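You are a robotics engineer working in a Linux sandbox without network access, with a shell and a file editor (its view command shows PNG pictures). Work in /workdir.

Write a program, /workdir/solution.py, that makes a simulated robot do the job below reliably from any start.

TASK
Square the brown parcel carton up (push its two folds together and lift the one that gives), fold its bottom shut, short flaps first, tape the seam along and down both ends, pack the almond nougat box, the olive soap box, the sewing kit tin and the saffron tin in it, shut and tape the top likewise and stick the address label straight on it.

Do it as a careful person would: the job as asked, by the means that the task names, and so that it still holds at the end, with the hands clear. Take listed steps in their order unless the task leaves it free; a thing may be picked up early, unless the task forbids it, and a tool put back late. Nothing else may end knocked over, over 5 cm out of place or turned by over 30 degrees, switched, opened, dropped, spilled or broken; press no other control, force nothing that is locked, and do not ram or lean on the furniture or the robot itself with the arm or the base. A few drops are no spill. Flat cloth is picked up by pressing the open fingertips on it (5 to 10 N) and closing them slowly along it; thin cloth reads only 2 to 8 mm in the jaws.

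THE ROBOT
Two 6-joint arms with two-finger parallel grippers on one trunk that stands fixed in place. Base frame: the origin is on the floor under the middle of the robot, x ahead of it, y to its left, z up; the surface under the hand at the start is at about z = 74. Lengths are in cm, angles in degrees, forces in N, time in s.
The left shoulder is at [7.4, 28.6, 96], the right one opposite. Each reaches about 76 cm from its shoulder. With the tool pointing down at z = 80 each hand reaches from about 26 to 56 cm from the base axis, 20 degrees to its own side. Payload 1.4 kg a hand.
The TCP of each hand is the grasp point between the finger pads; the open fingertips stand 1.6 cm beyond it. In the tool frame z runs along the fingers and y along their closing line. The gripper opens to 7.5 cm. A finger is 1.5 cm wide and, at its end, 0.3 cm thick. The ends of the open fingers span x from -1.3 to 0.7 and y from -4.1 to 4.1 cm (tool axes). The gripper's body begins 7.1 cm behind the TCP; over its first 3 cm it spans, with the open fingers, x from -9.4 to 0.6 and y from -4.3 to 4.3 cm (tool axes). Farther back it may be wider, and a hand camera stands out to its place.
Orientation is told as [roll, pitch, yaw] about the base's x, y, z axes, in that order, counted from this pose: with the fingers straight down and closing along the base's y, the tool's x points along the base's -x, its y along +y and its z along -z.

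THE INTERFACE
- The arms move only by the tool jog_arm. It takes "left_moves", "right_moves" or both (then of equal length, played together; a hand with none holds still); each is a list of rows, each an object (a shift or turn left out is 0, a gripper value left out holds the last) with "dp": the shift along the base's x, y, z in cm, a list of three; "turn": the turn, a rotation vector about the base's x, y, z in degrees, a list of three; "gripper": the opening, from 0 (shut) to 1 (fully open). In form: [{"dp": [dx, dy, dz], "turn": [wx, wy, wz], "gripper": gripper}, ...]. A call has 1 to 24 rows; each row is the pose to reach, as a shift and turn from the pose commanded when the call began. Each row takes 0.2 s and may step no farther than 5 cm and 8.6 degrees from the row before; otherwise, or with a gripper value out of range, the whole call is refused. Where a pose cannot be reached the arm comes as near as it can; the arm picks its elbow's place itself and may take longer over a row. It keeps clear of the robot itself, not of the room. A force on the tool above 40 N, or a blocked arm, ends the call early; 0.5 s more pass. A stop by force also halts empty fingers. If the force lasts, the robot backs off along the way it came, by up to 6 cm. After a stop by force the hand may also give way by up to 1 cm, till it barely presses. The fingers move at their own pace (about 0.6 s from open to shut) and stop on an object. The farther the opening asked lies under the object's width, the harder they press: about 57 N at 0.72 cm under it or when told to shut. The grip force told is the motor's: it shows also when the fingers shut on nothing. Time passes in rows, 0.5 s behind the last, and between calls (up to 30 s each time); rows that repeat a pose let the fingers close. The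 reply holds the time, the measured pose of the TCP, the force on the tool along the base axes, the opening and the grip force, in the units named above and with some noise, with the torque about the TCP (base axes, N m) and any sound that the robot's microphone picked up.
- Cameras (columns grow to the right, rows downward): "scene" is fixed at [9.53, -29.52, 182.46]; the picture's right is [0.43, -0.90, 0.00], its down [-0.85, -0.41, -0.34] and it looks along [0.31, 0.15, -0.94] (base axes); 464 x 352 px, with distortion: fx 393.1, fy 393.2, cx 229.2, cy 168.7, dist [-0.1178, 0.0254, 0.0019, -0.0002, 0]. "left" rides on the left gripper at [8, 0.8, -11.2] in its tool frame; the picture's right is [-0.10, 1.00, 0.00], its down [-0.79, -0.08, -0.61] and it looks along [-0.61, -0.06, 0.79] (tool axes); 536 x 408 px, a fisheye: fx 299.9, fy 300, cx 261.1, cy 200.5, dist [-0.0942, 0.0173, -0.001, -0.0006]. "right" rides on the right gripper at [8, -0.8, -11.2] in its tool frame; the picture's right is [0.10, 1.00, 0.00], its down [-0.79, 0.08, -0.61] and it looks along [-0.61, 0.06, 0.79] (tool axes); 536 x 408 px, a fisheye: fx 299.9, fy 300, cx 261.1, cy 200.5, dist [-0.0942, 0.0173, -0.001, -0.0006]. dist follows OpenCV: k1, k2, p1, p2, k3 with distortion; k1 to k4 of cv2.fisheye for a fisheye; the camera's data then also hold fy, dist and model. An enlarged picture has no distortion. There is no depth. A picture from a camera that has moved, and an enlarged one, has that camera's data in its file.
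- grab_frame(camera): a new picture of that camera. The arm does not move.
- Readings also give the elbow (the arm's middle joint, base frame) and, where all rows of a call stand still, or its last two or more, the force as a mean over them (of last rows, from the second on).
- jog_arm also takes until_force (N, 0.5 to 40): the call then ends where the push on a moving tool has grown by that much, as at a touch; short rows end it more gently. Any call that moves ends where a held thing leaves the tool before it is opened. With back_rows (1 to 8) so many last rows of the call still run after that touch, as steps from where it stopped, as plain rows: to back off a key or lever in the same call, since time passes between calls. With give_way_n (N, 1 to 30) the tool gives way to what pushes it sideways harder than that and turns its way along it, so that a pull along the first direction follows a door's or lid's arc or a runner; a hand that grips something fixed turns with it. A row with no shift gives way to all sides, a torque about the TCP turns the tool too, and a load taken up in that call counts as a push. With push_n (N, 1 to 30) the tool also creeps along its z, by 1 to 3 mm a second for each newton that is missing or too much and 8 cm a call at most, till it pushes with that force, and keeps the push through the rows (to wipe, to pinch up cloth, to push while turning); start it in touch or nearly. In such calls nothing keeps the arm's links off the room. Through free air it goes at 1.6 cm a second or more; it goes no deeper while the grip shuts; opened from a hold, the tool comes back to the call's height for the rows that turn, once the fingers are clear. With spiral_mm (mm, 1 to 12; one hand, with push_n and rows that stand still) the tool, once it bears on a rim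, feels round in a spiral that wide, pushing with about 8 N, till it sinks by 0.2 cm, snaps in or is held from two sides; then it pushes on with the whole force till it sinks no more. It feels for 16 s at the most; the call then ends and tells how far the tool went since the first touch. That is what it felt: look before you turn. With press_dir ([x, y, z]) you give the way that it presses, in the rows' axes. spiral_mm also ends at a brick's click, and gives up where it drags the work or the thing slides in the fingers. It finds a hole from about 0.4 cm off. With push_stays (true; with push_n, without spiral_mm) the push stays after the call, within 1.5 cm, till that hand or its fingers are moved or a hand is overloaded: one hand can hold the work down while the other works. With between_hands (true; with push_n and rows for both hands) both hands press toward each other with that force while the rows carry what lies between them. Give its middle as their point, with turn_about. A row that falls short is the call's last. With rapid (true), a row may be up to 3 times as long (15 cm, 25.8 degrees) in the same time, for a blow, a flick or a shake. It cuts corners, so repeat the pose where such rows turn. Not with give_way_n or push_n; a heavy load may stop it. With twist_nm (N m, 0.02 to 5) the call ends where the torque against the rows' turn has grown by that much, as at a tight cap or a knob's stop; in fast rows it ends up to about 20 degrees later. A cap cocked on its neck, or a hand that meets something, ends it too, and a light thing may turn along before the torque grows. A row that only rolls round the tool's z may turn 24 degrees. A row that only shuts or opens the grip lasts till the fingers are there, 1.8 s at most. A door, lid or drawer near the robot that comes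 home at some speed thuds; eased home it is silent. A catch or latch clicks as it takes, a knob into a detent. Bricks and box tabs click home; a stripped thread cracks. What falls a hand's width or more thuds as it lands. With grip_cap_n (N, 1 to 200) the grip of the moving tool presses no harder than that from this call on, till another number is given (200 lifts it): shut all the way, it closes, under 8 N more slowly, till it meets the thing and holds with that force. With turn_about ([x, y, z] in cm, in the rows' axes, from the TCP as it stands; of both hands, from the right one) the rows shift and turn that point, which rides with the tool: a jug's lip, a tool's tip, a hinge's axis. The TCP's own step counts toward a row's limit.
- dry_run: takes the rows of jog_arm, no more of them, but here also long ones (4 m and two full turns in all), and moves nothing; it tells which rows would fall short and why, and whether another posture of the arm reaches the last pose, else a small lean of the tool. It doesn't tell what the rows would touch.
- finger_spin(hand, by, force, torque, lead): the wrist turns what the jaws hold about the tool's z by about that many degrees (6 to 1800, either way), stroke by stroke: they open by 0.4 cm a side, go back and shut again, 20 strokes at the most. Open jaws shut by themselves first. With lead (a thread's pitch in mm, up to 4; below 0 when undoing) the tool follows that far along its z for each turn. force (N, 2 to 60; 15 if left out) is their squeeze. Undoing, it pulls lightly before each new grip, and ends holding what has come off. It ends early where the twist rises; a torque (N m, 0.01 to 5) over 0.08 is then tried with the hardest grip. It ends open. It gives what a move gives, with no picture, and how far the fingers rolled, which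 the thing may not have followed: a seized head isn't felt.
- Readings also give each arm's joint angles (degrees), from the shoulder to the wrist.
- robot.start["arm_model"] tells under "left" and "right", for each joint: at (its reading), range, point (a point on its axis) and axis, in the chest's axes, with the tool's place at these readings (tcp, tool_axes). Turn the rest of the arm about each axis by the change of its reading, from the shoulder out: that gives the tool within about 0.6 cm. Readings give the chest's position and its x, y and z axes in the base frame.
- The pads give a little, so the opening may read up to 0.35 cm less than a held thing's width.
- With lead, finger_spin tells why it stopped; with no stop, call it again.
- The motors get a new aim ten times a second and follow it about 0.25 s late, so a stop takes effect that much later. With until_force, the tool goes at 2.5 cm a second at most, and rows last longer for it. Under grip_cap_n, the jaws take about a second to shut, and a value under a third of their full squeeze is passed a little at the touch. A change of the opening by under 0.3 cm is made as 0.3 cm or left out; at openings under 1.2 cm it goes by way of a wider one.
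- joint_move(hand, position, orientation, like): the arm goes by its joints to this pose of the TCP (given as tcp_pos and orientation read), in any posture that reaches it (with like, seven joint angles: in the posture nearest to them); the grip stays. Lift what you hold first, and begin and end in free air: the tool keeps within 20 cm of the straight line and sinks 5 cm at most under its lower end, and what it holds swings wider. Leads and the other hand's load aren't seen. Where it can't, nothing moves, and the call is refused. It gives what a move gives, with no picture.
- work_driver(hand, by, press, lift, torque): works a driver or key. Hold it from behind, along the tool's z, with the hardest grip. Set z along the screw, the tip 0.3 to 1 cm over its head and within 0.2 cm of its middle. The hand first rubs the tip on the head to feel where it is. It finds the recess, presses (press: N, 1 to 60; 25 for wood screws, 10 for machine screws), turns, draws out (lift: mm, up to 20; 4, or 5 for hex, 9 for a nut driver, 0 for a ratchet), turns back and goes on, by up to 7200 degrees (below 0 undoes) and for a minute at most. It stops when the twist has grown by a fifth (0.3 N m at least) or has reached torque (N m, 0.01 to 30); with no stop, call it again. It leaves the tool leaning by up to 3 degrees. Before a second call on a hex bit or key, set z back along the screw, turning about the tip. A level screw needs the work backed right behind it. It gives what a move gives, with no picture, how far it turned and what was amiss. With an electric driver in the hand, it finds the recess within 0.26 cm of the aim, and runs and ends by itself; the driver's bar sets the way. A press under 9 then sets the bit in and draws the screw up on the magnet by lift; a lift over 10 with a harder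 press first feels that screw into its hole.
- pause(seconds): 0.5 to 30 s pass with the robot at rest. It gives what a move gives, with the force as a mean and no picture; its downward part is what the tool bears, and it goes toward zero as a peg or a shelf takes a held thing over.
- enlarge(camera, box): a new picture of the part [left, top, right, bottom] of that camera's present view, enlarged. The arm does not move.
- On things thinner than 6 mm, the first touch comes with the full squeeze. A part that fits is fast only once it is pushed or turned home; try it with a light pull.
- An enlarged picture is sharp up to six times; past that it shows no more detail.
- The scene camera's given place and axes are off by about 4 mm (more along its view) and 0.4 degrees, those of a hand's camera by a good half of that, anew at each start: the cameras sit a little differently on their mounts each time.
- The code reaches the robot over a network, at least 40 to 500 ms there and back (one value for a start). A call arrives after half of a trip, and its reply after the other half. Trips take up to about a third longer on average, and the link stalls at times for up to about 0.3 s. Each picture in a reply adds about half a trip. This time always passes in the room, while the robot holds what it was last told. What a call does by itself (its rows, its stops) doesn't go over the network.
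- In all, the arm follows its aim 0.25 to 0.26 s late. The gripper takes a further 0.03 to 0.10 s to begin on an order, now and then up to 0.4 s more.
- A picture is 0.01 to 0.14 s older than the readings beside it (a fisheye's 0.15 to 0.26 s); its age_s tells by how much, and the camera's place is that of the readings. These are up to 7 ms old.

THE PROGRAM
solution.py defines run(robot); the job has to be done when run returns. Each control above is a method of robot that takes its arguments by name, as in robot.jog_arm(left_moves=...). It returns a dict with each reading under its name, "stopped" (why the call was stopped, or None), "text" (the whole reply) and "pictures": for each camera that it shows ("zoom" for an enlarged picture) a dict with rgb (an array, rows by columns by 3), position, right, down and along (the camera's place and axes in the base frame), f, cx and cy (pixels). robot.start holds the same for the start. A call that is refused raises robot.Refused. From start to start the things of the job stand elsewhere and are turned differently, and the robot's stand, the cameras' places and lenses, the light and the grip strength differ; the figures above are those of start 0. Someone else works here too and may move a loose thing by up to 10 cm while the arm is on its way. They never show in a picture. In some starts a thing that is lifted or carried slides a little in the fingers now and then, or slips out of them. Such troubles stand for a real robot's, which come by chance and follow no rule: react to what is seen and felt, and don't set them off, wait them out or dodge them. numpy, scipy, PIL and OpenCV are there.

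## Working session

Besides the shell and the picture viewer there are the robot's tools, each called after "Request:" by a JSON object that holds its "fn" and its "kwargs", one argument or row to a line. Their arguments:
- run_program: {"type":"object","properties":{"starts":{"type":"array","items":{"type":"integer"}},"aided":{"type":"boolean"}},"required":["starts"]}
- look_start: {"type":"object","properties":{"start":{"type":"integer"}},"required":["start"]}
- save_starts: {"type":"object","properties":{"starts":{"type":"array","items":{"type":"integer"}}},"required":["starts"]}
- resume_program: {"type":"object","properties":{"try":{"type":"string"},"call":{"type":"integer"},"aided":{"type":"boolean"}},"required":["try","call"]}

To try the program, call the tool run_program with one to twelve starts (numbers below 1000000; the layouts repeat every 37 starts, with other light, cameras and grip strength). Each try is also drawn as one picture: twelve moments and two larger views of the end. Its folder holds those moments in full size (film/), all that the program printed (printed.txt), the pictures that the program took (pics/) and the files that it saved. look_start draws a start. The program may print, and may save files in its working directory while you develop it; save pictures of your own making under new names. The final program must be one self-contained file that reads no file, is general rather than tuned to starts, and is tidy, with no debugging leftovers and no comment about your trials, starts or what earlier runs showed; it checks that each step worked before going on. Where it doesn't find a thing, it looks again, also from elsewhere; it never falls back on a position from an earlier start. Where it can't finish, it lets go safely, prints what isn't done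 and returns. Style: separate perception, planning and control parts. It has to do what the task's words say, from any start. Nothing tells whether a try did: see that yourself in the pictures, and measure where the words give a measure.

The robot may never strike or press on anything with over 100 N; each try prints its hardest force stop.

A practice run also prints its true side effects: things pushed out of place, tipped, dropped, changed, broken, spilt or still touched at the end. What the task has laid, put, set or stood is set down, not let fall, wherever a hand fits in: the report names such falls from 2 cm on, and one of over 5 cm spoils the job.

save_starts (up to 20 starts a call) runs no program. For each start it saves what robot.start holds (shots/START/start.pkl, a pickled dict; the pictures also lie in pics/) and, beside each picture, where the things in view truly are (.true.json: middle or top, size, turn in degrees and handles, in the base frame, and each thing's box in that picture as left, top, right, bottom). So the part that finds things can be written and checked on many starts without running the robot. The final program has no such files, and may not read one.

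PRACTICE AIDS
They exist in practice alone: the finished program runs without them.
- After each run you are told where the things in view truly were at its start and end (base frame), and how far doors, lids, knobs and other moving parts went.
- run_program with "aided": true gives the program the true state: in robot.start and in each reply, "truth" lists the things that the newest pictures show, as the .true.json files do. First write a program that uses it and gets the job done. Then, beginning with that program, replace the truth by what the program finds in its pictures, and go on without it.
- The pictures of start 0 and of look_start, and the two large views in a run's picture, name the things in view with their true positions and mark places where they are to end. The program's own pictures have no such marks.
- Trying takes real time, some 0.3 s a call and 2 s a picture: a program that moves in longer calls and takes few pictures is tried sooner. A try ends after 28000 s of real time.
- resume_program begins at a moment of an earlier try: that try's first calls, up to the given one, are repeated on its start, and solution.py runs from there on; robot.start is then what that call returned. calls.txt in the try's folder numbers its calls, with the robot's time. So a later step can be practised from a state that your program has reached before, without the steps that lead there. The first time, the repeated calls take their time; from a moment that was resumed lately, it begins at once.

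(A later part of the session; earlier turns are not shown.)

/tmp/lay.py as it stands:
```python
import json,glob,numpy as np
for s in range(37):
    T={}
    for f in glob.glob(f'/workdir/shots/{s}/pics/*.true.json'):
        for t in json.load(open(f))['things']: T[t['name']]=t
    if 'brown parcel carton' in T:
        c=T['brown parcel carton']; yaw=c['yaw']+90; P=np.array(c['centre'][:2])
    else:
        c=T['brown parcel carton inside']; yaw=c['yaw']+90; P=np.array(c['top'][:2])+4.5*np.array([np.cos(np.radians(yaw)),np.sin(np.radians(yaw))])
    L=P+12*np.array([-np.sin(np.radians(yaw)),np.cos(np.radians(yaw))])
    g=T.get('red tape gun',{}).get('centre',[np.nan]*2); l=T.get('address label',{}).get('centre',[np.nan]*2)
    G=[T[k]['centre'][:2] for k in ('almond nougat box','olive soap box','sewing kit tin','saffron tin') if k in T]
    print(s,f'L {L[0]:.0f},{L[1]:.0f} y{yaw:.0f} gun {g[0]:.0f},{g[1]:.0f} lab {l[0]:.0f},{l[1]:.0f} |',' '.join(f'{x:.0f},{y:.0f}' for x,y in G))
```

```bash
cd /workdir; ls; cat mk.sh; cat res.py; cat mont.py
```

```text
__pycache__
mk.sh
mont.py
pics
res.py
runs
shots
solution.py
src
start0
v
#!/bin/bash
# experiment build: geom + dev0 + stdin
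cat /workdir/src/geom.py /workdir/src/dev0.py "$@" - > /workdir/solution.py
python3 -m py_compile /workdir/solution.py
import sys,glob,pickle
# res.py run call -> prints code that restores the commanded poses
run=sorted(glob.glob(f'/workdir/runs/{sys.argv[1]}*'))[-1]; n=int(sys.argv[2])
L=[e for e in pickle.load(open(run+'/log.pkl','rb')) if e[0]<=n]
print(f"N0={n}\nAIM0=",{h:T.round(6).tolist() for h,T in L[-1][1].items()} if L else None)
import sys,glob,cv2,numpy as np
# mont.py run pattern cols scale [first last]
run=sorted(glob.glob(f'/workdir/runs/*{sys.argv[1]}*'))[-1] if sys.argv[1]!='-' else sorted(glob.glob('/workdir/runs/*'))[-1]
fs=sorted(f for p in sys.argv[2].split(',') for f in glob.glob(f'{run}/{p}'))
cols=int(sys.argv[3]); sc=float(sys.argv[4])
if len(sys.argv)>5: fs=eval('fs['+sys.argv[5]+']') if ':' in sys.argv[5] else [fs[int(i)] for i in sys.argv[5].split(',')]
W,H=int(464*sc),int(352*sc)
ims=[]
for f in fs:
    im=cv2.resize(cv2.imread(f),(W,H),interpolation=cv2.INTER_CUBIC if sc>1 else cv2.INTER_AREA)
    cv2.putText(im,f.split('/')[-1][:-4],(3,14),0,0.5,(0,255,255),1); ims.append(im)
while len(ims)%cols: ims.append(np.zeros((H,W,3),np.uint8))
cv2.imwrite('/workdir/v/m.png',np.vstack([np.hstack(ims[i:i+cols]) for i in range(0,len(ims),cols)]))
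print(run,len(fs))
```

```bash
cd /workdir; cat src/geom.py src/dev0.py src/e_tip.py src/e_square.py; tail -60 solution.py
```

```text
import math

import cv2
import numpy as np
from scipy import ndimage, optimize
from scipy.spatial.transform import Rotation

# ======================================================================================
# Geometry: poses are 4x4 matrices in the base frame, lengths in cm, angles in degrees
# ======================================================================================

TABLE = 74.0
EX, EY, EZ = np.eye(3)
TOOL_DOWN = np.diag([-1.0, 1.0, -1.0])
HANDS = ("left", "right")


def vec(*v):
    return np.array(v, float)


def unit(v):
    return np.asarray(v, float) / np.linalg.norm(v)


def sind(a):
    return np.sin(np.radians(a))


def cosd(a):
    return np.cos(np.radians(a))


def wrap(a, period=360.0):
    return (a + period / 2) % period - period / 2


def rot(axis, angle):
    return Rotation.from_rotvec(unit(axis) * angle, degrees=True).as_matrix()


def from_rotvec(w):
    return Rotation.from_rotvec(w, degrees=True).as_matrix()


def rotvec(R):
    return Rotation.from_matrix(R).as_rotvec(degrees=True)


def pose(p=(0, 0, 0), R=np.eye(3)):
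    T = np.eye(4)
    T[:3, :3], T[:3, 3] = R, p
    return T


def inv(T):
    return pose(-T[:3, :3].T @ T[:3, 3], T[:3, :3].T)


def apply(T, points):
    return np.asarray(points, float) @ T[:3, :3].T + T[:3, 3]


def shifted(T, d):
    return pose(T[:3, 3] + np.asarray(d, float), T[:3, :3])


def turn_about(point, axis, angle):
    R = rot(axis, angle)
    return pose(np.asarray(point, float) - R @ np.asarray(point, float), R)


def blend(A, B, s):
    w = rotvec(B[:3, :3] @ A[:3, :3].T)
    return pose(A[:3, 3] + s * (B[:3, 3] - A[:3, 3]), from_rotvec(s * w) @ A[:3, :3])


def apart(A, B):
    """Distance and angle between two poses."""
    return np.linalg.norm(A[:3, 3] - B[:3, 3]), np.linalg.norm(rotvec(B[:3, :3] @ A[:3, :3].T))


def tool_axes(z, y):
    """Tool orientation with the fingers along z, closing as nearly along y as they can."""
    z = unit(z)
    y = unit(np.asarray(y, float) - z * (z @ np.asarray(y, float)))
    return np.column_stack([np.cross(y, z), y, z])


def down(yaw=0.0, lean=0.0, side=0.0):
    """Fingers down at this yaw; lean swings them away from the camera's side, side to the left."""
    return rot(EZ, yaw) @ rot(EX, side) @ rot(EY, -lean) @ TOOL_DOWN


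def yaw_of(v):
    return math.degrees(math.atan2(v[1], v[0]))


def heading(yaw):
    return vec(cosd(yaw), sind(yaw), 0.0)


# ======================================================================================
# Arm kinematics. Joints: base yaw, shoulder, elbow, wrist pitch, wrist yaw, roll
# ======================================================================================

ARM_FOOT = {"left": vec(6, 30, 96), "right": vec(6, -30, 96)}
MIRROR = {"left": -1.0, "right": 1.0}
JOINT_LOW = vec(-148, -88, 2, -88, 2, -118)
JOINT_HIGH = vec(173, 118, 175, 88, 178, 118)
SHOULDER_OUT, UPPER_ARM, FOREARM, WRIST_LINK = 2.0, 26.4, (24.5, 6.0), 7.4
WRIST_TO_TCP = vec(4.4, 0.0, 16.63)
FLANGE_AXES = np.array([[0.0, 0, 1], [0, 1, 0], [-1, 0, 0]])


def arm_frames(hand, q):
    """Frames at the foot, shoulder, elbow, wrist pitch joint, wrist centre and TCP."""
    m = MIRROR[hand]
    foot = pose(ARM_FOOT[hand], rot(EZ, m * q[0]))
    shoulder = foot @ pose((SHOULDER_OUT, 0, 0), rot(EY, q[1]))
    elbow = shoulder @ pose((0, 0, UPPER_ARM), rot(EY, q[2] - 90))
    pitch = elbow @ pose((FOREARM[0], 0, FOREARM[1]), rot(EY, q[3]))
    wrist = pitch @ pose((WRIST_LINK, 0, 0), rot(EZ, -m * (q[4] - 90)))
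    tcp = wrist @ pose(R=rot(EX, m * q[5]) @ FLANGE_AXES) @ pose(WRIST_TO_TCP)
    return foot, shoulder, elbow, pitch, wrist, tcp


def joints_for(hand, T):
    """Elbow-up joint angles for a TCP pose and their least distance to a limit (below 0: out of reach)."""
    m = MIRROR[hand]
    w = T[:3, 3] - T[:3, :3] @ WRIST_TO_TCP - ARM_FOOT[hand]
    a = math.atan2(w[1], w[0])
    c, s = math.cos(a), math.sin(a)
    R = np.array([[c, s, 0], [-s, c, 0], [0, 0, 1]]) @ T[:3, :3]
    z = R[:, 2]
    swing = math.asin(max(-1.0, min(1.0, z[1])))
    phi = math.atan2(-z[2], z[0])
    if phi < -math.pi / 2:
        phi += 2 * math.pi
    up = vec(math.sin(phi), 0, math.cos(phi))
    roll = math.atan2(R[:, 1] @ up, -R[:, 0] @ up)
    r = math.hypot(w[0], w[1]) - SHOULDER_OUT - WRIST_LINK * math.cos(phi)
    h = w[2] + WRIST_LINK * math.sin(phi)
    fore, d = math.hypot(*FOREARM), math.hypot(r, h)
    spare = UPPER_ARM + fore - d
    bend = math.acos(max(-1.0, min(1.0, (d * d - UPPER_ARM ** 2 - fore ** 2) / (2 * UPPER_ARM * fore))))
    q2 = math.atan2(r, h) - math.atan2(fore * math.sin(bend), UPPER_ARM + fore * math.cos(bend))
    q3 = bend + math.atan2(FOREARM[1], FOREARM[0])
    q = np.degrees([m * a, q2, q3, phi - q2 - q3 + math.pi / 2, math.pi / 2 - m * swing, m * roll])
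    return q, min(np.min(q - JOINT_LOW), np.min(JOINT_HIGH - q), spare * 6.0)


def reach(hand, T):
    return joints_for(hand, T)[1]


JOINT_STIFFNESS = vec(80, 80, 80, 10, 10, 10)


def jacobian(hand, q):
    """Maps joint turns (rad) to the TCP's shift (m) and turn (rad)."""
    m = MIRROR[hand]
    foot, shoulder, elbow, pitch, wrist, tcp = arm_frames(hand, q)
    joints = [(foot, m * EZ), (shoulder, EY), (elbow, EY), (pitch, EY), (wrist, -m * EZ), (wrist, m * EX)]
    J = np.zeros((6, 6))
    for i, (T, a) in enumerate(joints):
        J[3:, i] = T[:3, :3] @ a
        J[:3, i] = np.cross(J[3:, i], tcp[:3, 3] - T[:3, 3]) / 100
    return J


def pressing(hand, T, force, point=None):
    """The pose to command so that the soft arm stands at T while it exerts this force at a point."""
    q = joints_for(hand, T)[0]
    lever = np.zeros(3) if point is None else (np.asarray(point, float) - T[:3, 3]) / 100
    torques = jacobian(hand, q).T @ np.concatenate([force, np.cross(lever, force)])
    return arm_frames(hand, q + np.degrees(torques / JOINT_STIFFNESS))[-1] @ inv(arm_frames(hand, q)[-1]) @ T


class Camera:
    """A picture with its camera model."""

    def __init__(self, data):
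        self.rgb = np.asarray(data["rgb"], np.uint8) if "rgb" in data else None
        self.T = pose(data["position"], Rotation.from_matrix(
            np.column_stack([data["right"], data["down"], data["along"]])).as_matrix())
        self.f = vec(data["f"], data.get("fy", data["f"]))
        self.c = vec(data["cx"], data["cy"])
        self.dist = np.array(data.get("dist", [0.0] * 5), float)
        self.fisheye = data.get("model") == "fisheye"

    def project(self, points):
        p = apply(inv(self.T), points)
        k = self.dist
        if self.fisheye:
            r = np.maximum(np.hypot(p[..., 0], p[..., 1]), 1e-9)
            t = np.minimum(np.arctan2(r, p[..., 2]), 1.6)
            t2 = t * t
            xy = p[..., :2] * (t * (1 + t2 * (k[0] + t2 * (k[1] + t2 * (k[2] + t2 * k[3])))) / r)[..., None]
        else:
            z = np.maximum(p[..., 2], 1e-3)
            x, y = p[..., 0] / z, p[..., 1] / z
            r2 = np.minimum(x * x + y * y, 1.5)
            s = 1 + r2 * (k[0] + r2 * (k[1] + r2 * k[4]))
            xy = np.stack([x * s + 2 * k[2] * x * y + k[3] * (r2 + 2 * x * x),
                           y * s + k[2] * (r2 + 2 * y * y) + 2 * k[3] * x * y], -1)
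        return xy * self.f + self.c

    def rays(self, pixels):
        pixels = np.asarray(pixels, float)
        xy = (pixels - self.c) / self.f
        k = self.dist
        if self.fisheye:
            r = np.maximum(np.linalg.norm(xy, axis=-1), 1e-9)
            t = r.copy()
            for _ in range(12):
                t2 = t * t
                t = np.minimum(r / (1 + t2 * (k[0] + t2 * (k[1] + t2 * (k[2] + t2 * k[3])))), 1.6)
            d = np.concatenate([xy * (np.sin(t) / r)[..., None], np.cos(t)[..., None]], -1)
        else:
            K = np.eye(3)
            xy = cv2.undistortPoints(xy.reshape(-1, 1, 2), K, k).reshape(xy.shape)
            d = np.concatenate([xy, np.ones_like(xy[..., :1])], -1)
            d /= np.linalg.norm(d, axis=-1, keepdims=True)
        return d @ self.T[:3, :3].T

    def on_plane(self, pixels, z):
        d = self.rays(pixels)
        return self.T[:3, 3] + d * ((z - self.T[2, 3]) / d[..., 2])[..., None]


class Arms:
    def __init__(self, robot):
        self.robot = robot
        self.state = robot.start
        self.aim = {h: self.at(h) for h in HANDS}
        self.n = 0
        self.log = []

    def at(self, hand):
        R = Rotation.from_euler("xyz", self.state[hand + "_orientation"], degrees=True).as_matrix()
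        return pose(self.state[hand + "_tcp_pos"], R @ TOOL_DOWN)

    def q(self, hand):
        return np.delete(np.array(self.state[hand + "_joint angles"], float), 2)

    def force(self, hand):
        return np.array(self.state[hand + "_ft_force"], float)

    def call(self, name, **args):
        reply = getattr(self.robot, name)(**args)
        self.n += 1
        self.state = {**self.state, **reply}
        return reply

    def look(self, cam):
        return Camera(self.call("grab_frame", camera=cam)["pictures"][cam])

    def zoom(self, cam, box):
        return Camera(self.call("enlarge", camera=cam, box=[int(b) for b in box])["pictures"]["zoom"])

    def zoom_at(self, P, r):
        if not hasattr(self, 'scene'): self.scene = self.look('scene')
        s = self.scene
        u, v = s.project(np.array(P, float))
        k = r * s.f[0] / np.linalg.norm(np.array(P) - s.T[:3, 3])
        return self.zoom("scene", [max(0, u - k), max(0, v - k * .76), min(464, u + k), min(352, v + k * .76)])

    def move(self, left=None, right=None, step=3.0, turn=7.0, grip=None, hold=0, **opts):
        """Play way points (a pose or a list of poses per hand) in step with each other."""
        ways = {h: [w] if isinstance(w, np.ndarray) else list(w) for h, w in zip(HANDS, (left, right)) if w is not None}
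        count = max(len(w) for w in ways.values())
        rows = {h: [] for h in ways}
        last = {h: self.aim[h] for h in ways}
        for i in range(count):
            goal = {h: w[min(i, len(w) - 1)] for h, w in ways.items()}
            n = max(1, *(math.ceil(max(d / step, a / turn) - 1e-6) for d, a in (apart(last[h], goal[h]) for h in ways)))
            for h in ways:
                rows[h] += [blend(last[h], goal[h], (k + 1) / n) for k in range(n)]
            last = goal
        for h in ways:
            rows[h] += [last[h]] * hold
            m = min(reach(h, T) for T in rows[h])
            if m < 0: print("  !! out of reach", h, round(m, 1), [np.round(joints_for(h, T)[0]) for T in rows[h] if reach(h, T) == m][0])
        total = len(next(iter(rows.values())))
        for k in range(0, total, 24):
            args = {}
            for h in ways:
                A = self.aim[h]
                args[h + "_moves"] = [dict(dp=(T[:3, 3] - A[:3, 3]).tolist(), turn=rotvec(T[:3, :3] @ A[:3, :3].T).tolist(),
                                           **({} if not grip or h not in grip else {"gripper": float(grip[h]) / 7.5}))
                                      for T in rows[h][k:k + 24]]
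            reply = self.call("jog_arm", **args, **opts)
            if reply["stopped"]:
                print("  stopped:", self.n, reply["stopped"])
                for h in ways:
                    self.aim[h] = self.at(h)
                return reply["stopped"]
            for h in ways:
                self.aim[h] = rows[h][k:k + 24][-1]
            self.log.append((self.n, dict(self.aim), {k: v for k, v in self.state.items() if k not in ("pictures", "text", "arm_model")}))
            import pickle; pickle.dump(self.log, open("log.pkl", "wb"))
        return None

    def go(self, hand, T, grip=None, **opts):
        return self.move(**{hand: T}, grip=None if grip is None else {hand: grip}, **opts)

    def grip(self, hand, w, **opts):
        return self.go(hand, self.aim[hand], grip=w, **opts)

    def show(self, tag="", hands=HANDS):
        s = f"[{self.n}] {tag}"
        for h in hands:
            T, A = self.at(h), self.aim[h]
            s += f" | {h[0]} {np.round(T[:3, 3], 1)} e{np.round(T[:3, 3] - A[:3, 3], 1)} r{np.round(rotvec(T[:3, :3] @ A[:3, :3].T), 0)} F{np.round(self.force(h), 0)} o{self.state[h + '_opening']}"
        print(s)

    def truth(self):
        return {t["name"].replace("brown parcel carton ", ""): t for t in self.state.get("truth", [])}


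np.set_printoptions(suppress=True, linewidth=200)


def angles(a, tag=""):
    T = a.truth()
    print(f"[{a.n}] {tag}", {k.replace(" flap", "").replace("bottom", "b").replace("top", "t"): t["now"] for k, t in T.items() if "now" in t},
          T.get("inside", {}).get("top"), T.get("inside", {}).get("yaw"))


def tip(p, R):
    """TCP pose that puts the fingertip at p."""
    return pose(np.array(p, float) - R @ vec(-0.3, 0, 1.6), R)


def P(h, p, R, F=(0, 0, 0)):
    return pressing(h, tip(p, R), np.array(F, float), p)


def play(a, W, **o):
    return a.move(left=[w[0] for w in W], right=[w[1] for w in W], **{'hold': 1, **o})


def rep(a, tag='', cam='scene'):
    a.show(tag)
    a.look(cam)
    angles(a)


def side_axes(h, phi, beta=32, cam=-1):
    s = -MIRROR[h]
    z = vec(sind(beta) * cosd(phi), -s * cosd(beta), -sind(beta) * sind(phi))
    x = cam * vec(-cosd(beta) * cosd(phi), -s * sind(beta), cosd(beta) * sind(phi))
    return np.column_stack([x, np.cross(z, x), z])


def begin(robot):
    a = Arms(robot)
    if 'AIM0' in globals():
        a.n = N0
        if AIM0: a.aim = {h: np.array(T) for h, T in AIM0.items()}
    return a
def edge(p, R):
    """TCP pose that puts the camera-side corner of the fingertips' middle at p."""
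    return pose(np.array(p, float) - R @ vec(0.5, 0, 1.6), R)

def side(h, c, half, phi, F, beta=28, yaw=0):
    s = -MIRROR[h]; Z = rot(EZ, yaw)
    p = np.array(c, float) + Z @ vec(0, s * half, 0)
    return pressing(h, edge(p, Z @ side_axes(h, phi, beta, 1)), Z @ vec(0, -s * F, 0), p)

def both(c, phi, F, half=12.35, yaw=0):
    return side('left', c, half, phi, F, yaw=yaw), side('right', c, half, phi, F, yaw=yaw)
def put(R, local, p):
    return pose(np.array(p, float) - R @ np.array(local, float), R)

def gap(a):
    return np.linalg.norm(apply(a.at('left'),(0,0,1.6))-apply(a.at('right'),(0,0,1.6)))

def square(a, L0, yaw0, X, YL):
    u0=heading(yaw0-90)
    R0=down(yaw0,8,0)
    hi=lambda h: pose(np.r_[a.at(h)[:2,3],max(94,a.at(h)[2,3])],a.at(h)[:3,:3])
    a.move(left=[hi('left'),tip(L0-1.5*u0+16*EZ,R0),tip(L0-1.5*u0+6*EZ,R0)],right=[hi('right'),tip(L0+42*u0+16*EZ,R0),tip(L0+42*u0+6*EZ,R0)],grip={'left':0,'right':0},hold=1,step=4)
    a.move(left=tip(L0-1.5*u0-.5*EZ,R0),right=tip(L0+42*u0-.5*EZ,R0),hold=1,step=1.5)
    H=7
    def flat(s,f,h,lean):
        yaw=yaw0*(1-s); L=L0+s*(vec(X,YL+1,74)-L0); e=unit(heading(yaw-90)*41+h*EZ)
        return P('left',L-.4*e,down(yaw,8,-lean),f*e-2*EZ),P('right',L+41.5*e,down(yaw,8,0),-f*e)
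    play(a,[flat(0,0,0,0),flat(0,8,0,0),flat(0,8,H,0)]+[flat(s,8,H,22*s*s) for s in (.25,.5,.75,1)],step=1.5); rep(a,'carried')
    g0=gap(a)
    for f in (14,17,20,23,26,29,32,35):
        play(a,[flat(1,f,H,22)],step=1.5,hold=1); print(f,round(gap(a)-g0,2),end='; ')
        if gap(a)<g0-.8: break
    rep(a,'pushed')
    def sq(t,f,dn=0,side=None):
        L=vec(X,YL+max(0,1-t/60),74); c=L+vec(0,-24-17*cosd(t),17*sind(t)+.5); e=unit(c-L)
        R=down(0,8+t*.1,t*.1 if side is None else side)
        return P('left',L+.4*EY,down(0,8,-22-max(0,t-30)*.4),f*e-1.5*EZ),pressing('right',put(R,(-.3,.6,0),c),-f*e-dn*EZ,c)
    play(a,[sq(t,f) for t,f in ((27,15),(33,10),(40,6),(50,4))]+[sq(t,3) for t in range(55,116,5)],step=2); rep(a,'115')
    play(a,[sq(t,1,side=-(110-t)*1.25) for t in range(110,81,-4)]+[sq(82,1,4,-35)],hold=2); rep(a,'82')
    c=vec(X,YL-11.9,84)
    a.move(left=[shifted(a.aim['left'],(0,3,1)),shifted(a.aim['left'],(0,3,7)),side('left',c+EZ,15.5,20,0),side('left',c,12.35,20,0)],grip={'left':7.5},hold=1,step=2)
    a.move(right=[sq(88,1,0,-35)[1],sq(90,1,0,10)[1],side('right',c+3*EZ,12.35,20,1)],hold=1,step=1)
    a.move(right=[side('right',c,12.35,20,1)],grip={'right':7.5},hold=3,step=1)
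    play(a,[both(c,20,10)],step=1,hold=2); rep(a,'squeezed')
    return c

def start_truth(a):
    T=a.truth()
    c=T['inside']; yaw=c['yaw']+90
    L=np.r_[c['top'][:2],74]+4.5*heading(yaw)+12*heading(yaw+90)
    return L,yaw,T['red tape gun']['centre'][1]


def tip(p, R):
    """TCP pose that puts the fingertip at p."""
    return pose(np.array(p, float) - R @ vec(-0.3, 0, 1.6), R)


def P(h, p, R, F=(0, 0, 0)):
    return pressing(h, tip(p, R), np.array(F, float), p)


def play(a, W, **o):
    return a.move(left=[w[0] for w in W], right=[w[1] for w in W], **{'hold': 1, **o})


def rep(a, tag='', cam='scene'):
    a.show(tag)
    a.look(cam)
    angles(a)


def side_axes(h, phi, beta=32, cam=-1):
    s = -MIRROR[h]
    z = vec(sind(beta) * cosd(phi), -s * cosd(beta), -sind(beta) * sind(phi))
    x = cam * vec(-cosd(beta) * cosd(phi), -s * sind(beta), cosd(beta) * sind(phi))
    return np.column_stack([x, np.cross(z, x), z])


def begin(robot):
    a = Arms(robot)
    if 'AIM0' in globals():
        a.n = N0
        if AIM0: a.aim = {h: np.array(T) for h, T in AIM0.items()}
    return a
def edge(p, R):
    """TCP pose that puts the camera-side corner of the fingertips' middle at p."""
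    return pose(np.array(p, float) - R @ vec(0.5, 0, 1.6), R)

def side(h, c, half, phi, F, beta=28, yaw=0):
    s = -MIRROR[h]; Z = rot(EZ, yaw)
    p = np.array(c, float) + Z @ vec(0, s * half, 0)
    return pressing(h, edge(p, Z @ side_axes(h, phi, beta, 1)), Z @ vec(0, -s * F, 0), p)

def both(c, phi, F, half=12.35, yaw=0):
    return side('left', c, half, phi, F, yaw=yaw), side('right', c, half, phi, F, yaw=yaw)
def run(robot):
    a=begin(robot)
    p=vec(38,42,74.2)
    a.move(left=[tip(p+16*EZ,down())],grip={'left':7.5})
    for w in (7.5,0):
      for lean,sd in ((0,0),(15,0),(28,0),(38,0),(-15,0),(-28,0),(-38,0)) if w else ((0,0),(0,25),(0,50)):
        R=down(0,lean,sd)
        a.move(left=[tip(p+3*EZ,R)],grip={'left':w})
        s=f'w {w} lean {lean} side {sd}:'
        a.move(left=[P('left',p,R,(0,0,-10))],step=1.5)
        for d in (7,-5):
            a.move(left=[P('left',p+d*EY,R,(0,0,-10))],step=1,hold=3)
            F=np.array(a.state['left_mean force']); s+=f'  F{F} e{np.round((a.at("left")[:3,3]-a.aim["left"][:3,3]),1)} mu {abs(F[1]/F[2]):.2f}'
        print(s)
        a.move(left=[tip(p+3*EZ,R)])
```

View /workdir/start0/pics/000_scene.png

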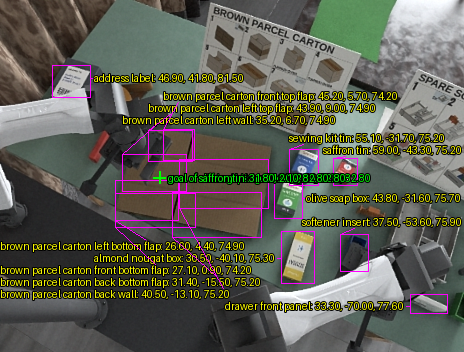

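Request:
{"fn": "run_program", "kwargs": {
  "starts": [7],
  "aided": true
}}

```text
start 7: the program crashed; ended at 6 s after 4 calls; force stops 1, the hardest at 40 N; side effects: parcel label feed is still touched; picture: runs/032_start7/film.png
truly, at the start (base frame, cm): brown parcel carton middle [46.0, 4.5, 74.2], turned -90.0 degrees; almond nougat box middle [60.4, -43.7, 75.3], turned -1.0 degrees; brown parcel carton inside top [41.5, 4.5, 82.8], turned -90.0 degrees; olive soap box middle [39.0, -31.2, 75.7], turned -88.0 degrees; sewing kit tin middle [51.2, -30.5, 75.2], turned -71.0 degrees; saffron tin middle [36.4, -46.7, 75.2], turned -98.0 degrees; address label middle [50.5, 42.5, 81.5], turned -90.0 degrees; drawer front panel middle [38.3, -70.0, 77.6], turned -90.0 degrees; softener insert middle [42.5, -53.6, 75.9], turned -87.0 degrees; label feeder middle [53.1, 42.5, 77.7], turned -90.0 degrees; liquid detergent gate middle [55.0, -54.0, 76.8], turned -85.0 degrees; red tape gun middle [49.4, 26.5, 76.9], turned 0.0 degrees; soap drawer body middle [54.6, -70.0, 76.4], turned -90.0 degrees; bleach insert middle [41.5, -85.9, 75.9], turned -94.0 degrees; brown parcel carton left bottom flap middle [37.0, 8.0, 74.9], turned to 0.0 degrees (shut 90.0, open 0.0); brown parcel carton left wall middle [46.0, 8.0, 74.9], turned to 2.0 degrees (shut 90.0, open 0.0)
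truly, at the end (base frame, cm): brown parcel carton middle [46.0, 4.5, 74.2], turned -90.0 degrees; almond nougat box middle [60.4, -43.7, 75.3], turned -1.0 degrees; brown parcel carton inside top [41.5, 4.5, 82.8], turned -90.0 degrees; olive soap box middle [39.0, -31.2, 75.7], turned -88.0 degrees; sewing kit tin middle [51.2, -30.5, 75.2], turned -71.0 degrees; saffron tin middle [36.4, -46.7, 75.2], turned -98.0 degrees; address label middle [50.5, 42.5, 81.5], turned -90.0 degrees; label feeder middle [53.1, 42.5, 77.7], turned -90.0 degrees; red tape gun middle [49.4, 26.5, 76.9], turned 0.0 degrees; drawer front panel middle [38.3, -70.0, 77.6], turned -90.0 degrees; softener insert middle [42.5, -53.6, 75.9], turned -87.0 degrees; liquid detergent gate middle [55.0, -54.0, 76.8], turned -85.0 degrees; brown parcel carton left bottom flap middle [37.0, 8.0, 74.9], turned to 0.0 degrees (shut 90.0, open 0.0); soap drawer body middle [54.6, -70.0, 76.4], turned -90.0 degrees; brown parcel carton left wall middle [46.0, 8.0, 74.9], turned to 2.0 degrees (shut 90.0, open 0.0); bleach insert middle [41.5, -85.9, 75.9], turned -94.0 degrees
truly, parts that move: brown parcel carton left bottom flap turns from 90 (shut) to 0 (open) degrees: 0 at the start, 0 to 0 on the way, 0 at the end; brown parcel carton left wall turns from 90 (shut) to 0 (open) degrees: 2 at the start, 2 to 2 on the way, 2 at the end; brown parcel carton front bottom flap turns from 90 (shut) to 0 (open) degrees: 0 at the start, 0 to 0 on the way, 0 at the end
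  stopped: 4 stopped in row 6 (left hand): the force on the tool passed its limit at 40 N (the readings are from after the stop); the commanded pose is now the measured one
Traceback (most recent call last):
  File "solution.py", line 386, in run
    F=np.array(a.state['left_mean force']); s+=f'  F{F} e{np.round((a.at("left")[:3,3]-a.aim["left"][:3,3]),1)} mu {abs(F[1]/F[2]):.2f}'
               ~~~~~~~^^^^^^^^^^^^^^^^^^^
KeyError: 'left_mean force'
```

```bash
cd /workdir; ls v; ls runs; python3 /tmp/lay.py | head -50; python3 -c "
import json
d=json.load(open('shots/7/pics/000_scene.true.json'))
for t in (d if isinstance(d,list) else d.get('things',d)): 
    if 'gun' in t['name'] or 'label' in t['name']: print(t)
"
```

```text
004_start20.png
004_start7.png
m.png
m0.png
m1.png
m12.png
m18.png
m6.png
s0.png
003_start7
004_start20
004_start7
005_start7
006_start7
007_start7
008_start7
009_start7
010_start7
011_start7
012_start7
013_start7
014_start7
015_start7
016_start7
017_start7
018_start7
019_start7
020_start7
021_start7
022_start7
023_start7
024_start7
025_start7
026_start7
027_start7
028_start10
028_start27
028_start32
029_start7
030_start10
031_start10
032_start7
0 L 33,15 y15 gun nan,nan lab 47,42 | 30,-40 44,-32 55,-32 59,-43
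1 L 38,11 y3 gun 47,22 lab 58,37 | 44,-51 39,-35 59,-41 58,-27
2 L 41,26 y0 gun 44,36 lab 46,52 | 35,-33 27,-21 47,-31 58,-33
3 L 41,21 y24 gun nan,nan lab 58,49 | 51,-40 47,-28 59,-26 70,-40
4 L 38,5 y-16 gun 40,15 lab 50,32 | 47,-53 35,-49 25,-43 54,-36
5 L 47,19 y-5 gun 51,30 lab 51,46 | 46,-35 33,-28 64,-33 64,-13
6 L 48,11 y11 gun 48,22 lab 37,37 | 35,-40 58,-48 51,-37 30,-30
7 L 46,16 y0 gun 49,26 lab 50,42 | 60,-44 39,-31 51,-30 36,-47
8 L 48,9 y-8 gun 55,18 lab 56,33 | 46,-52 50,-40 69,-39 66,-28
9 L 43,10 y4 gun 48,20 lab 47,39 | 34,-50 53,-49 41,-36 62,-42
10 L 50,22 y0 gun 42,32 lab 42,49 | 34,-35 30,-22 45,-25 56,-37
11 L 45,6 y-6 gun 47,16 lab 47,32 | 38,-53 36,-40 60,-44 57,-53
12 L 43,11 y7 gun 45,21 lab 39,36 | 33,-49 35,-37 63,-33 46,-44
13 L 39,22 y5 gun 41,31 lab 42,48 | 30,-38 37,-25 54,-27 42,-37
14 L 39,27 y-4 gun nan,nan lab 44,52 | 31,-30 28,-19 44,-23 55,-34
15 L 32,12 y23 gun 43,22 lab 56,37 | 32,-47 36,-34 54,-36 47,-48
16 L 47,17 y-19 gun 46,31 lab 46,49 | 38,-38 29,-24 58,-12 57,-32
17 L 45,7 y11 gun 60,19 lab 62,38 | 46,-45 61,-38 69,-50 70,-26
18 L 36,22 y0 gun 39,32 lab 40,48 | 30,-35 35,-27 54,-27 44,-38
19 L 38,21 y-2 gun 40,31 lab 51,47 | 27,-38 32,-24 56,-34 44,-34
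20 L 38,22 y1 gun nan,nan lab 54,47 | 34,-38 33,-24 48,-28 54,-39
21 L 35,17 y5 gun 52,26 lab 42,43 | 48,-33 34,-30 70,-31 62,-45
22 L 36,12 y8 gun 36,22 lab 33,36 | 22,-51 35,-35 56,-34 42,-46
23 L 51,19 y0 gun 52,27 lab 40,43 | 51,-31 38,-41 35,-22 63,-40
24 L 32,21 y2 gun 46,31 lab 50,46 | 36,-38 26,-26 50,-22 50,-38
25 L 32,12 y4 gun 43,26 lab 40,42 | 54,-30 36,-37 56,-43 27,-35
26 L 52,11 y-18 gun 41,22 lab 39,38 | 34,-48 34,-36 56,-38 46,-42
27 L 41,12 y0 gun 44,22 lab 46,38 | 57,-49 29,-37 57,-34 43,-42
28 L 45,15 y3 gun nan,nan lab 57,42 | 49,-41 38,-30 56,-32 65,-41
29 L 36,7 y13 gun 46,16 lab 37,32 | 31,-47 50,-51 55,-38 45,-39
30 L 51,16 y0 gun 54,26 lab 56,42 | 42,-43 44,-31 69,-36 60,-40
31 L 57,4 y-14 gun 52,16 lab 41,34 | 38,-52 42,-41 53,-41 64,-48
32 L 42,17 y-3 gun 45,26 lab 48,41 | 36,-39 32,-30 48,-36 58,-48
33 L 36,22 y0 gun 39,32 lab 40,48 | 30,-35 44,-38 41,-26 54,-36
34 L 34,19 y-1 gun 38,27 lab 35,42 | 33,-43 34,-35 50,-30 54,-43
35 L 54,23 y-19 gun nan,nan lab 53,54 | 50,-33 43,-21 64,-19 62,-28
36 L 29,4 y27 gun 46,16 lab 37,33 | 28,-41 40,-52 58,-36 57,-58
{'name': 'address label', 'centre': [50.5, 42.5, 81.5], 'size': [7.6, 11.4, 0.0], 'yaw': -90.0, 'tilt': 0, 'foot_top_z': [81.4, 81.6], 'box': [79, 47, 122, 86]}
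{'name': 'label feeder', 'centre': [53.1, 42.5, 77.7], 'size': [12.0, 11.8, 7.5], 'yaw': -90.0, 'tilt': 0, 'foot_top_z': [74.0, 81.5], 'box': [81, 37, 138, 92]}
{'name': 'red tape gun', 'centre': [49.4, 26.5, 76.9], 'size': [30.7, 12.5, 5.8], 'yaw': 0.0, 'tilt': 0, 'foot_top_z': [74.0, 79.8], 'handles': [[40.0, 24.8, 76.9]], 'box': [112, 68, 187, 146]}
```

```bash
cd /workdir; ls runs/004_start7/pics runs/004_start20/pics runs/003_start7/pics runs/005_start7/pics| grep -v json
```

```text
runs/003_start7/pics:
000_left.png
000_right.png
000_scene.png

runs/004_start20/pics:
000_left.png
000_right.png
000_scene.png
001_zoom.png
002_zoom.png
003_zoom.png
004_zoom.png
005_zoom.png
006_zoom.png

runs/004_start7/pics:
000_left.png
000_right.png
000_scene.png
001_zoom.png
002_zoom.png
003_zoom.png
004_zoom.png
005_zoom.png
006_zoom.png

runs/005_start7/pics:
000_left.png
000_right.png
000_scene.png
002_left.png
004_left.png
005_zoom.png
008_left.png
009_zoom.png
011_left.png
013_zoom.png
015_zoom.png
```

View /workdir/v/004_start7.png

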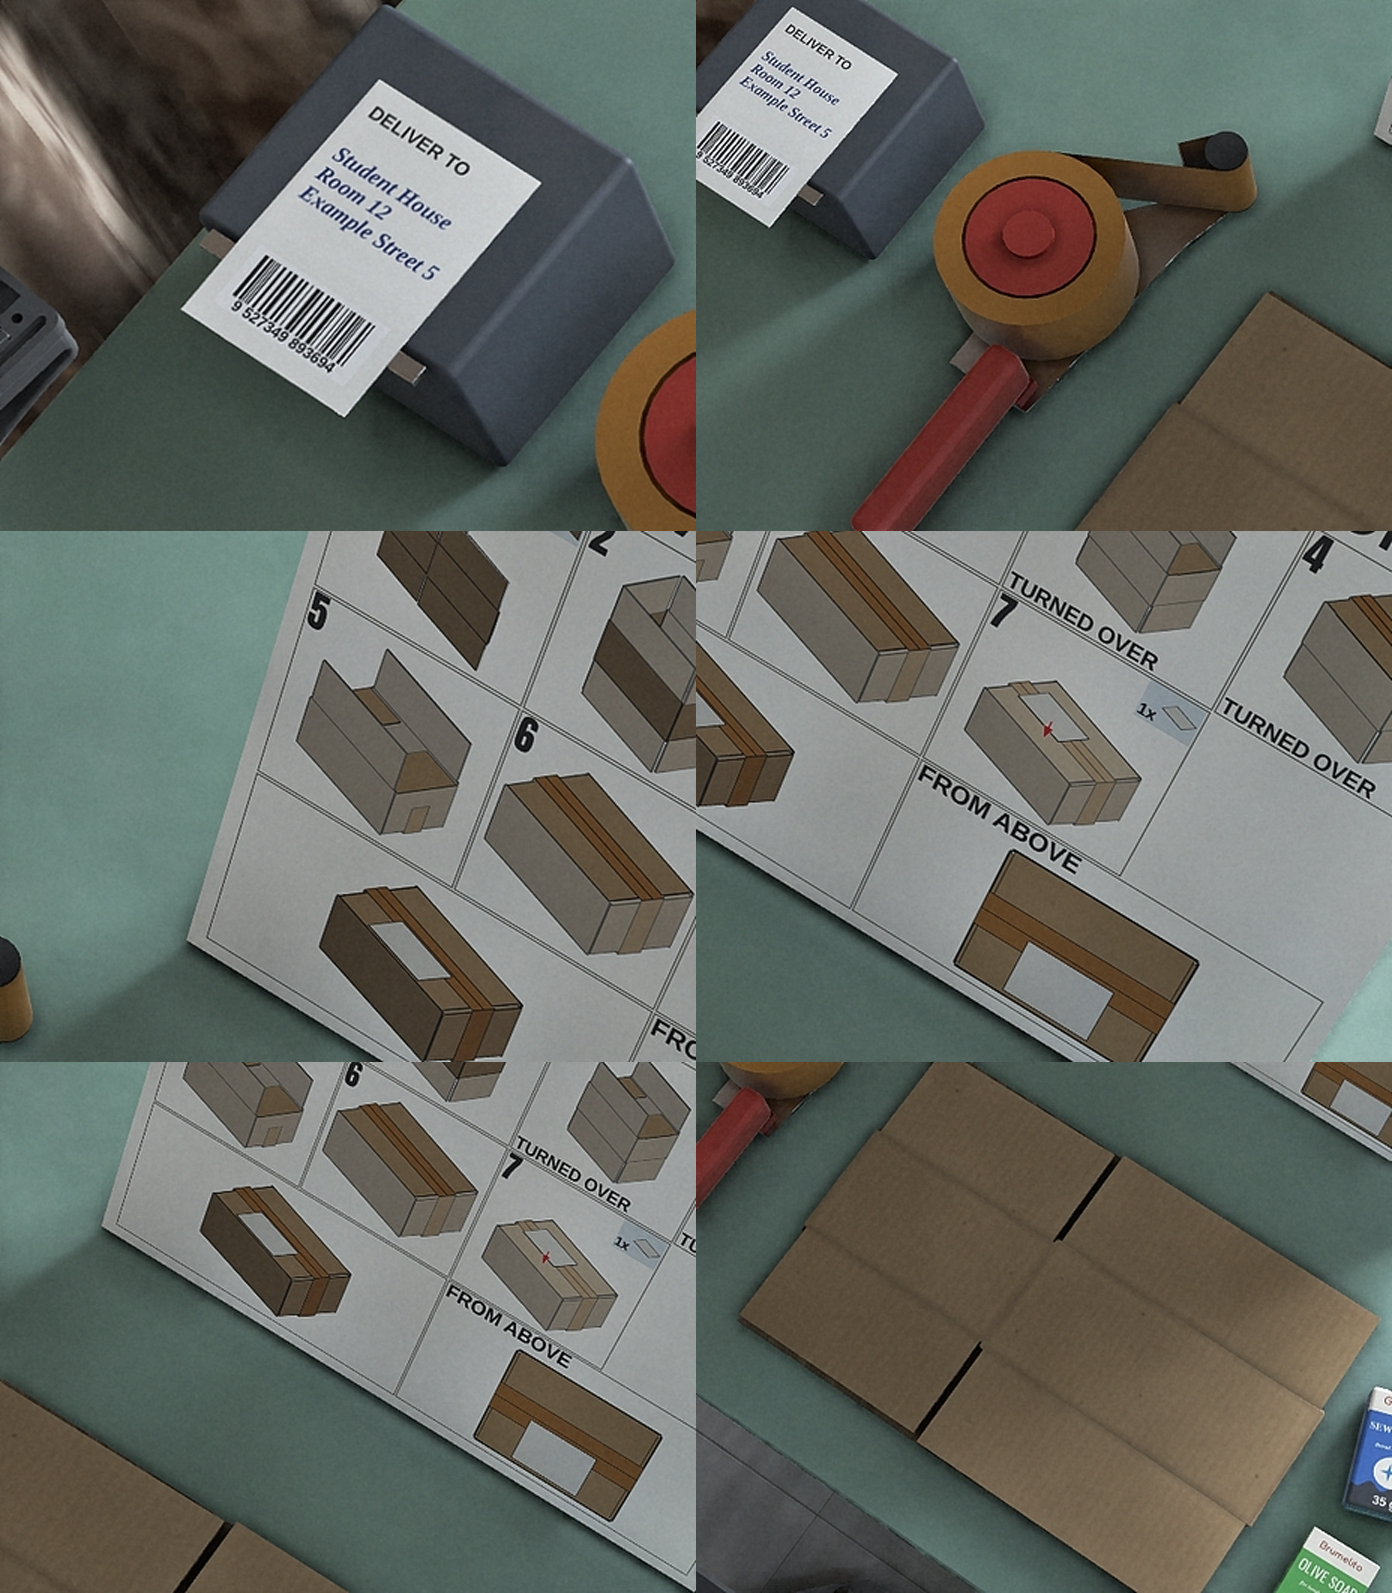

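```bash
cd /workdir; python3 mont.py 005_start7 'pics/0[01][1-9]*.png' 3 1.0
```

```text
/workdir/runs/005_start7 8
```

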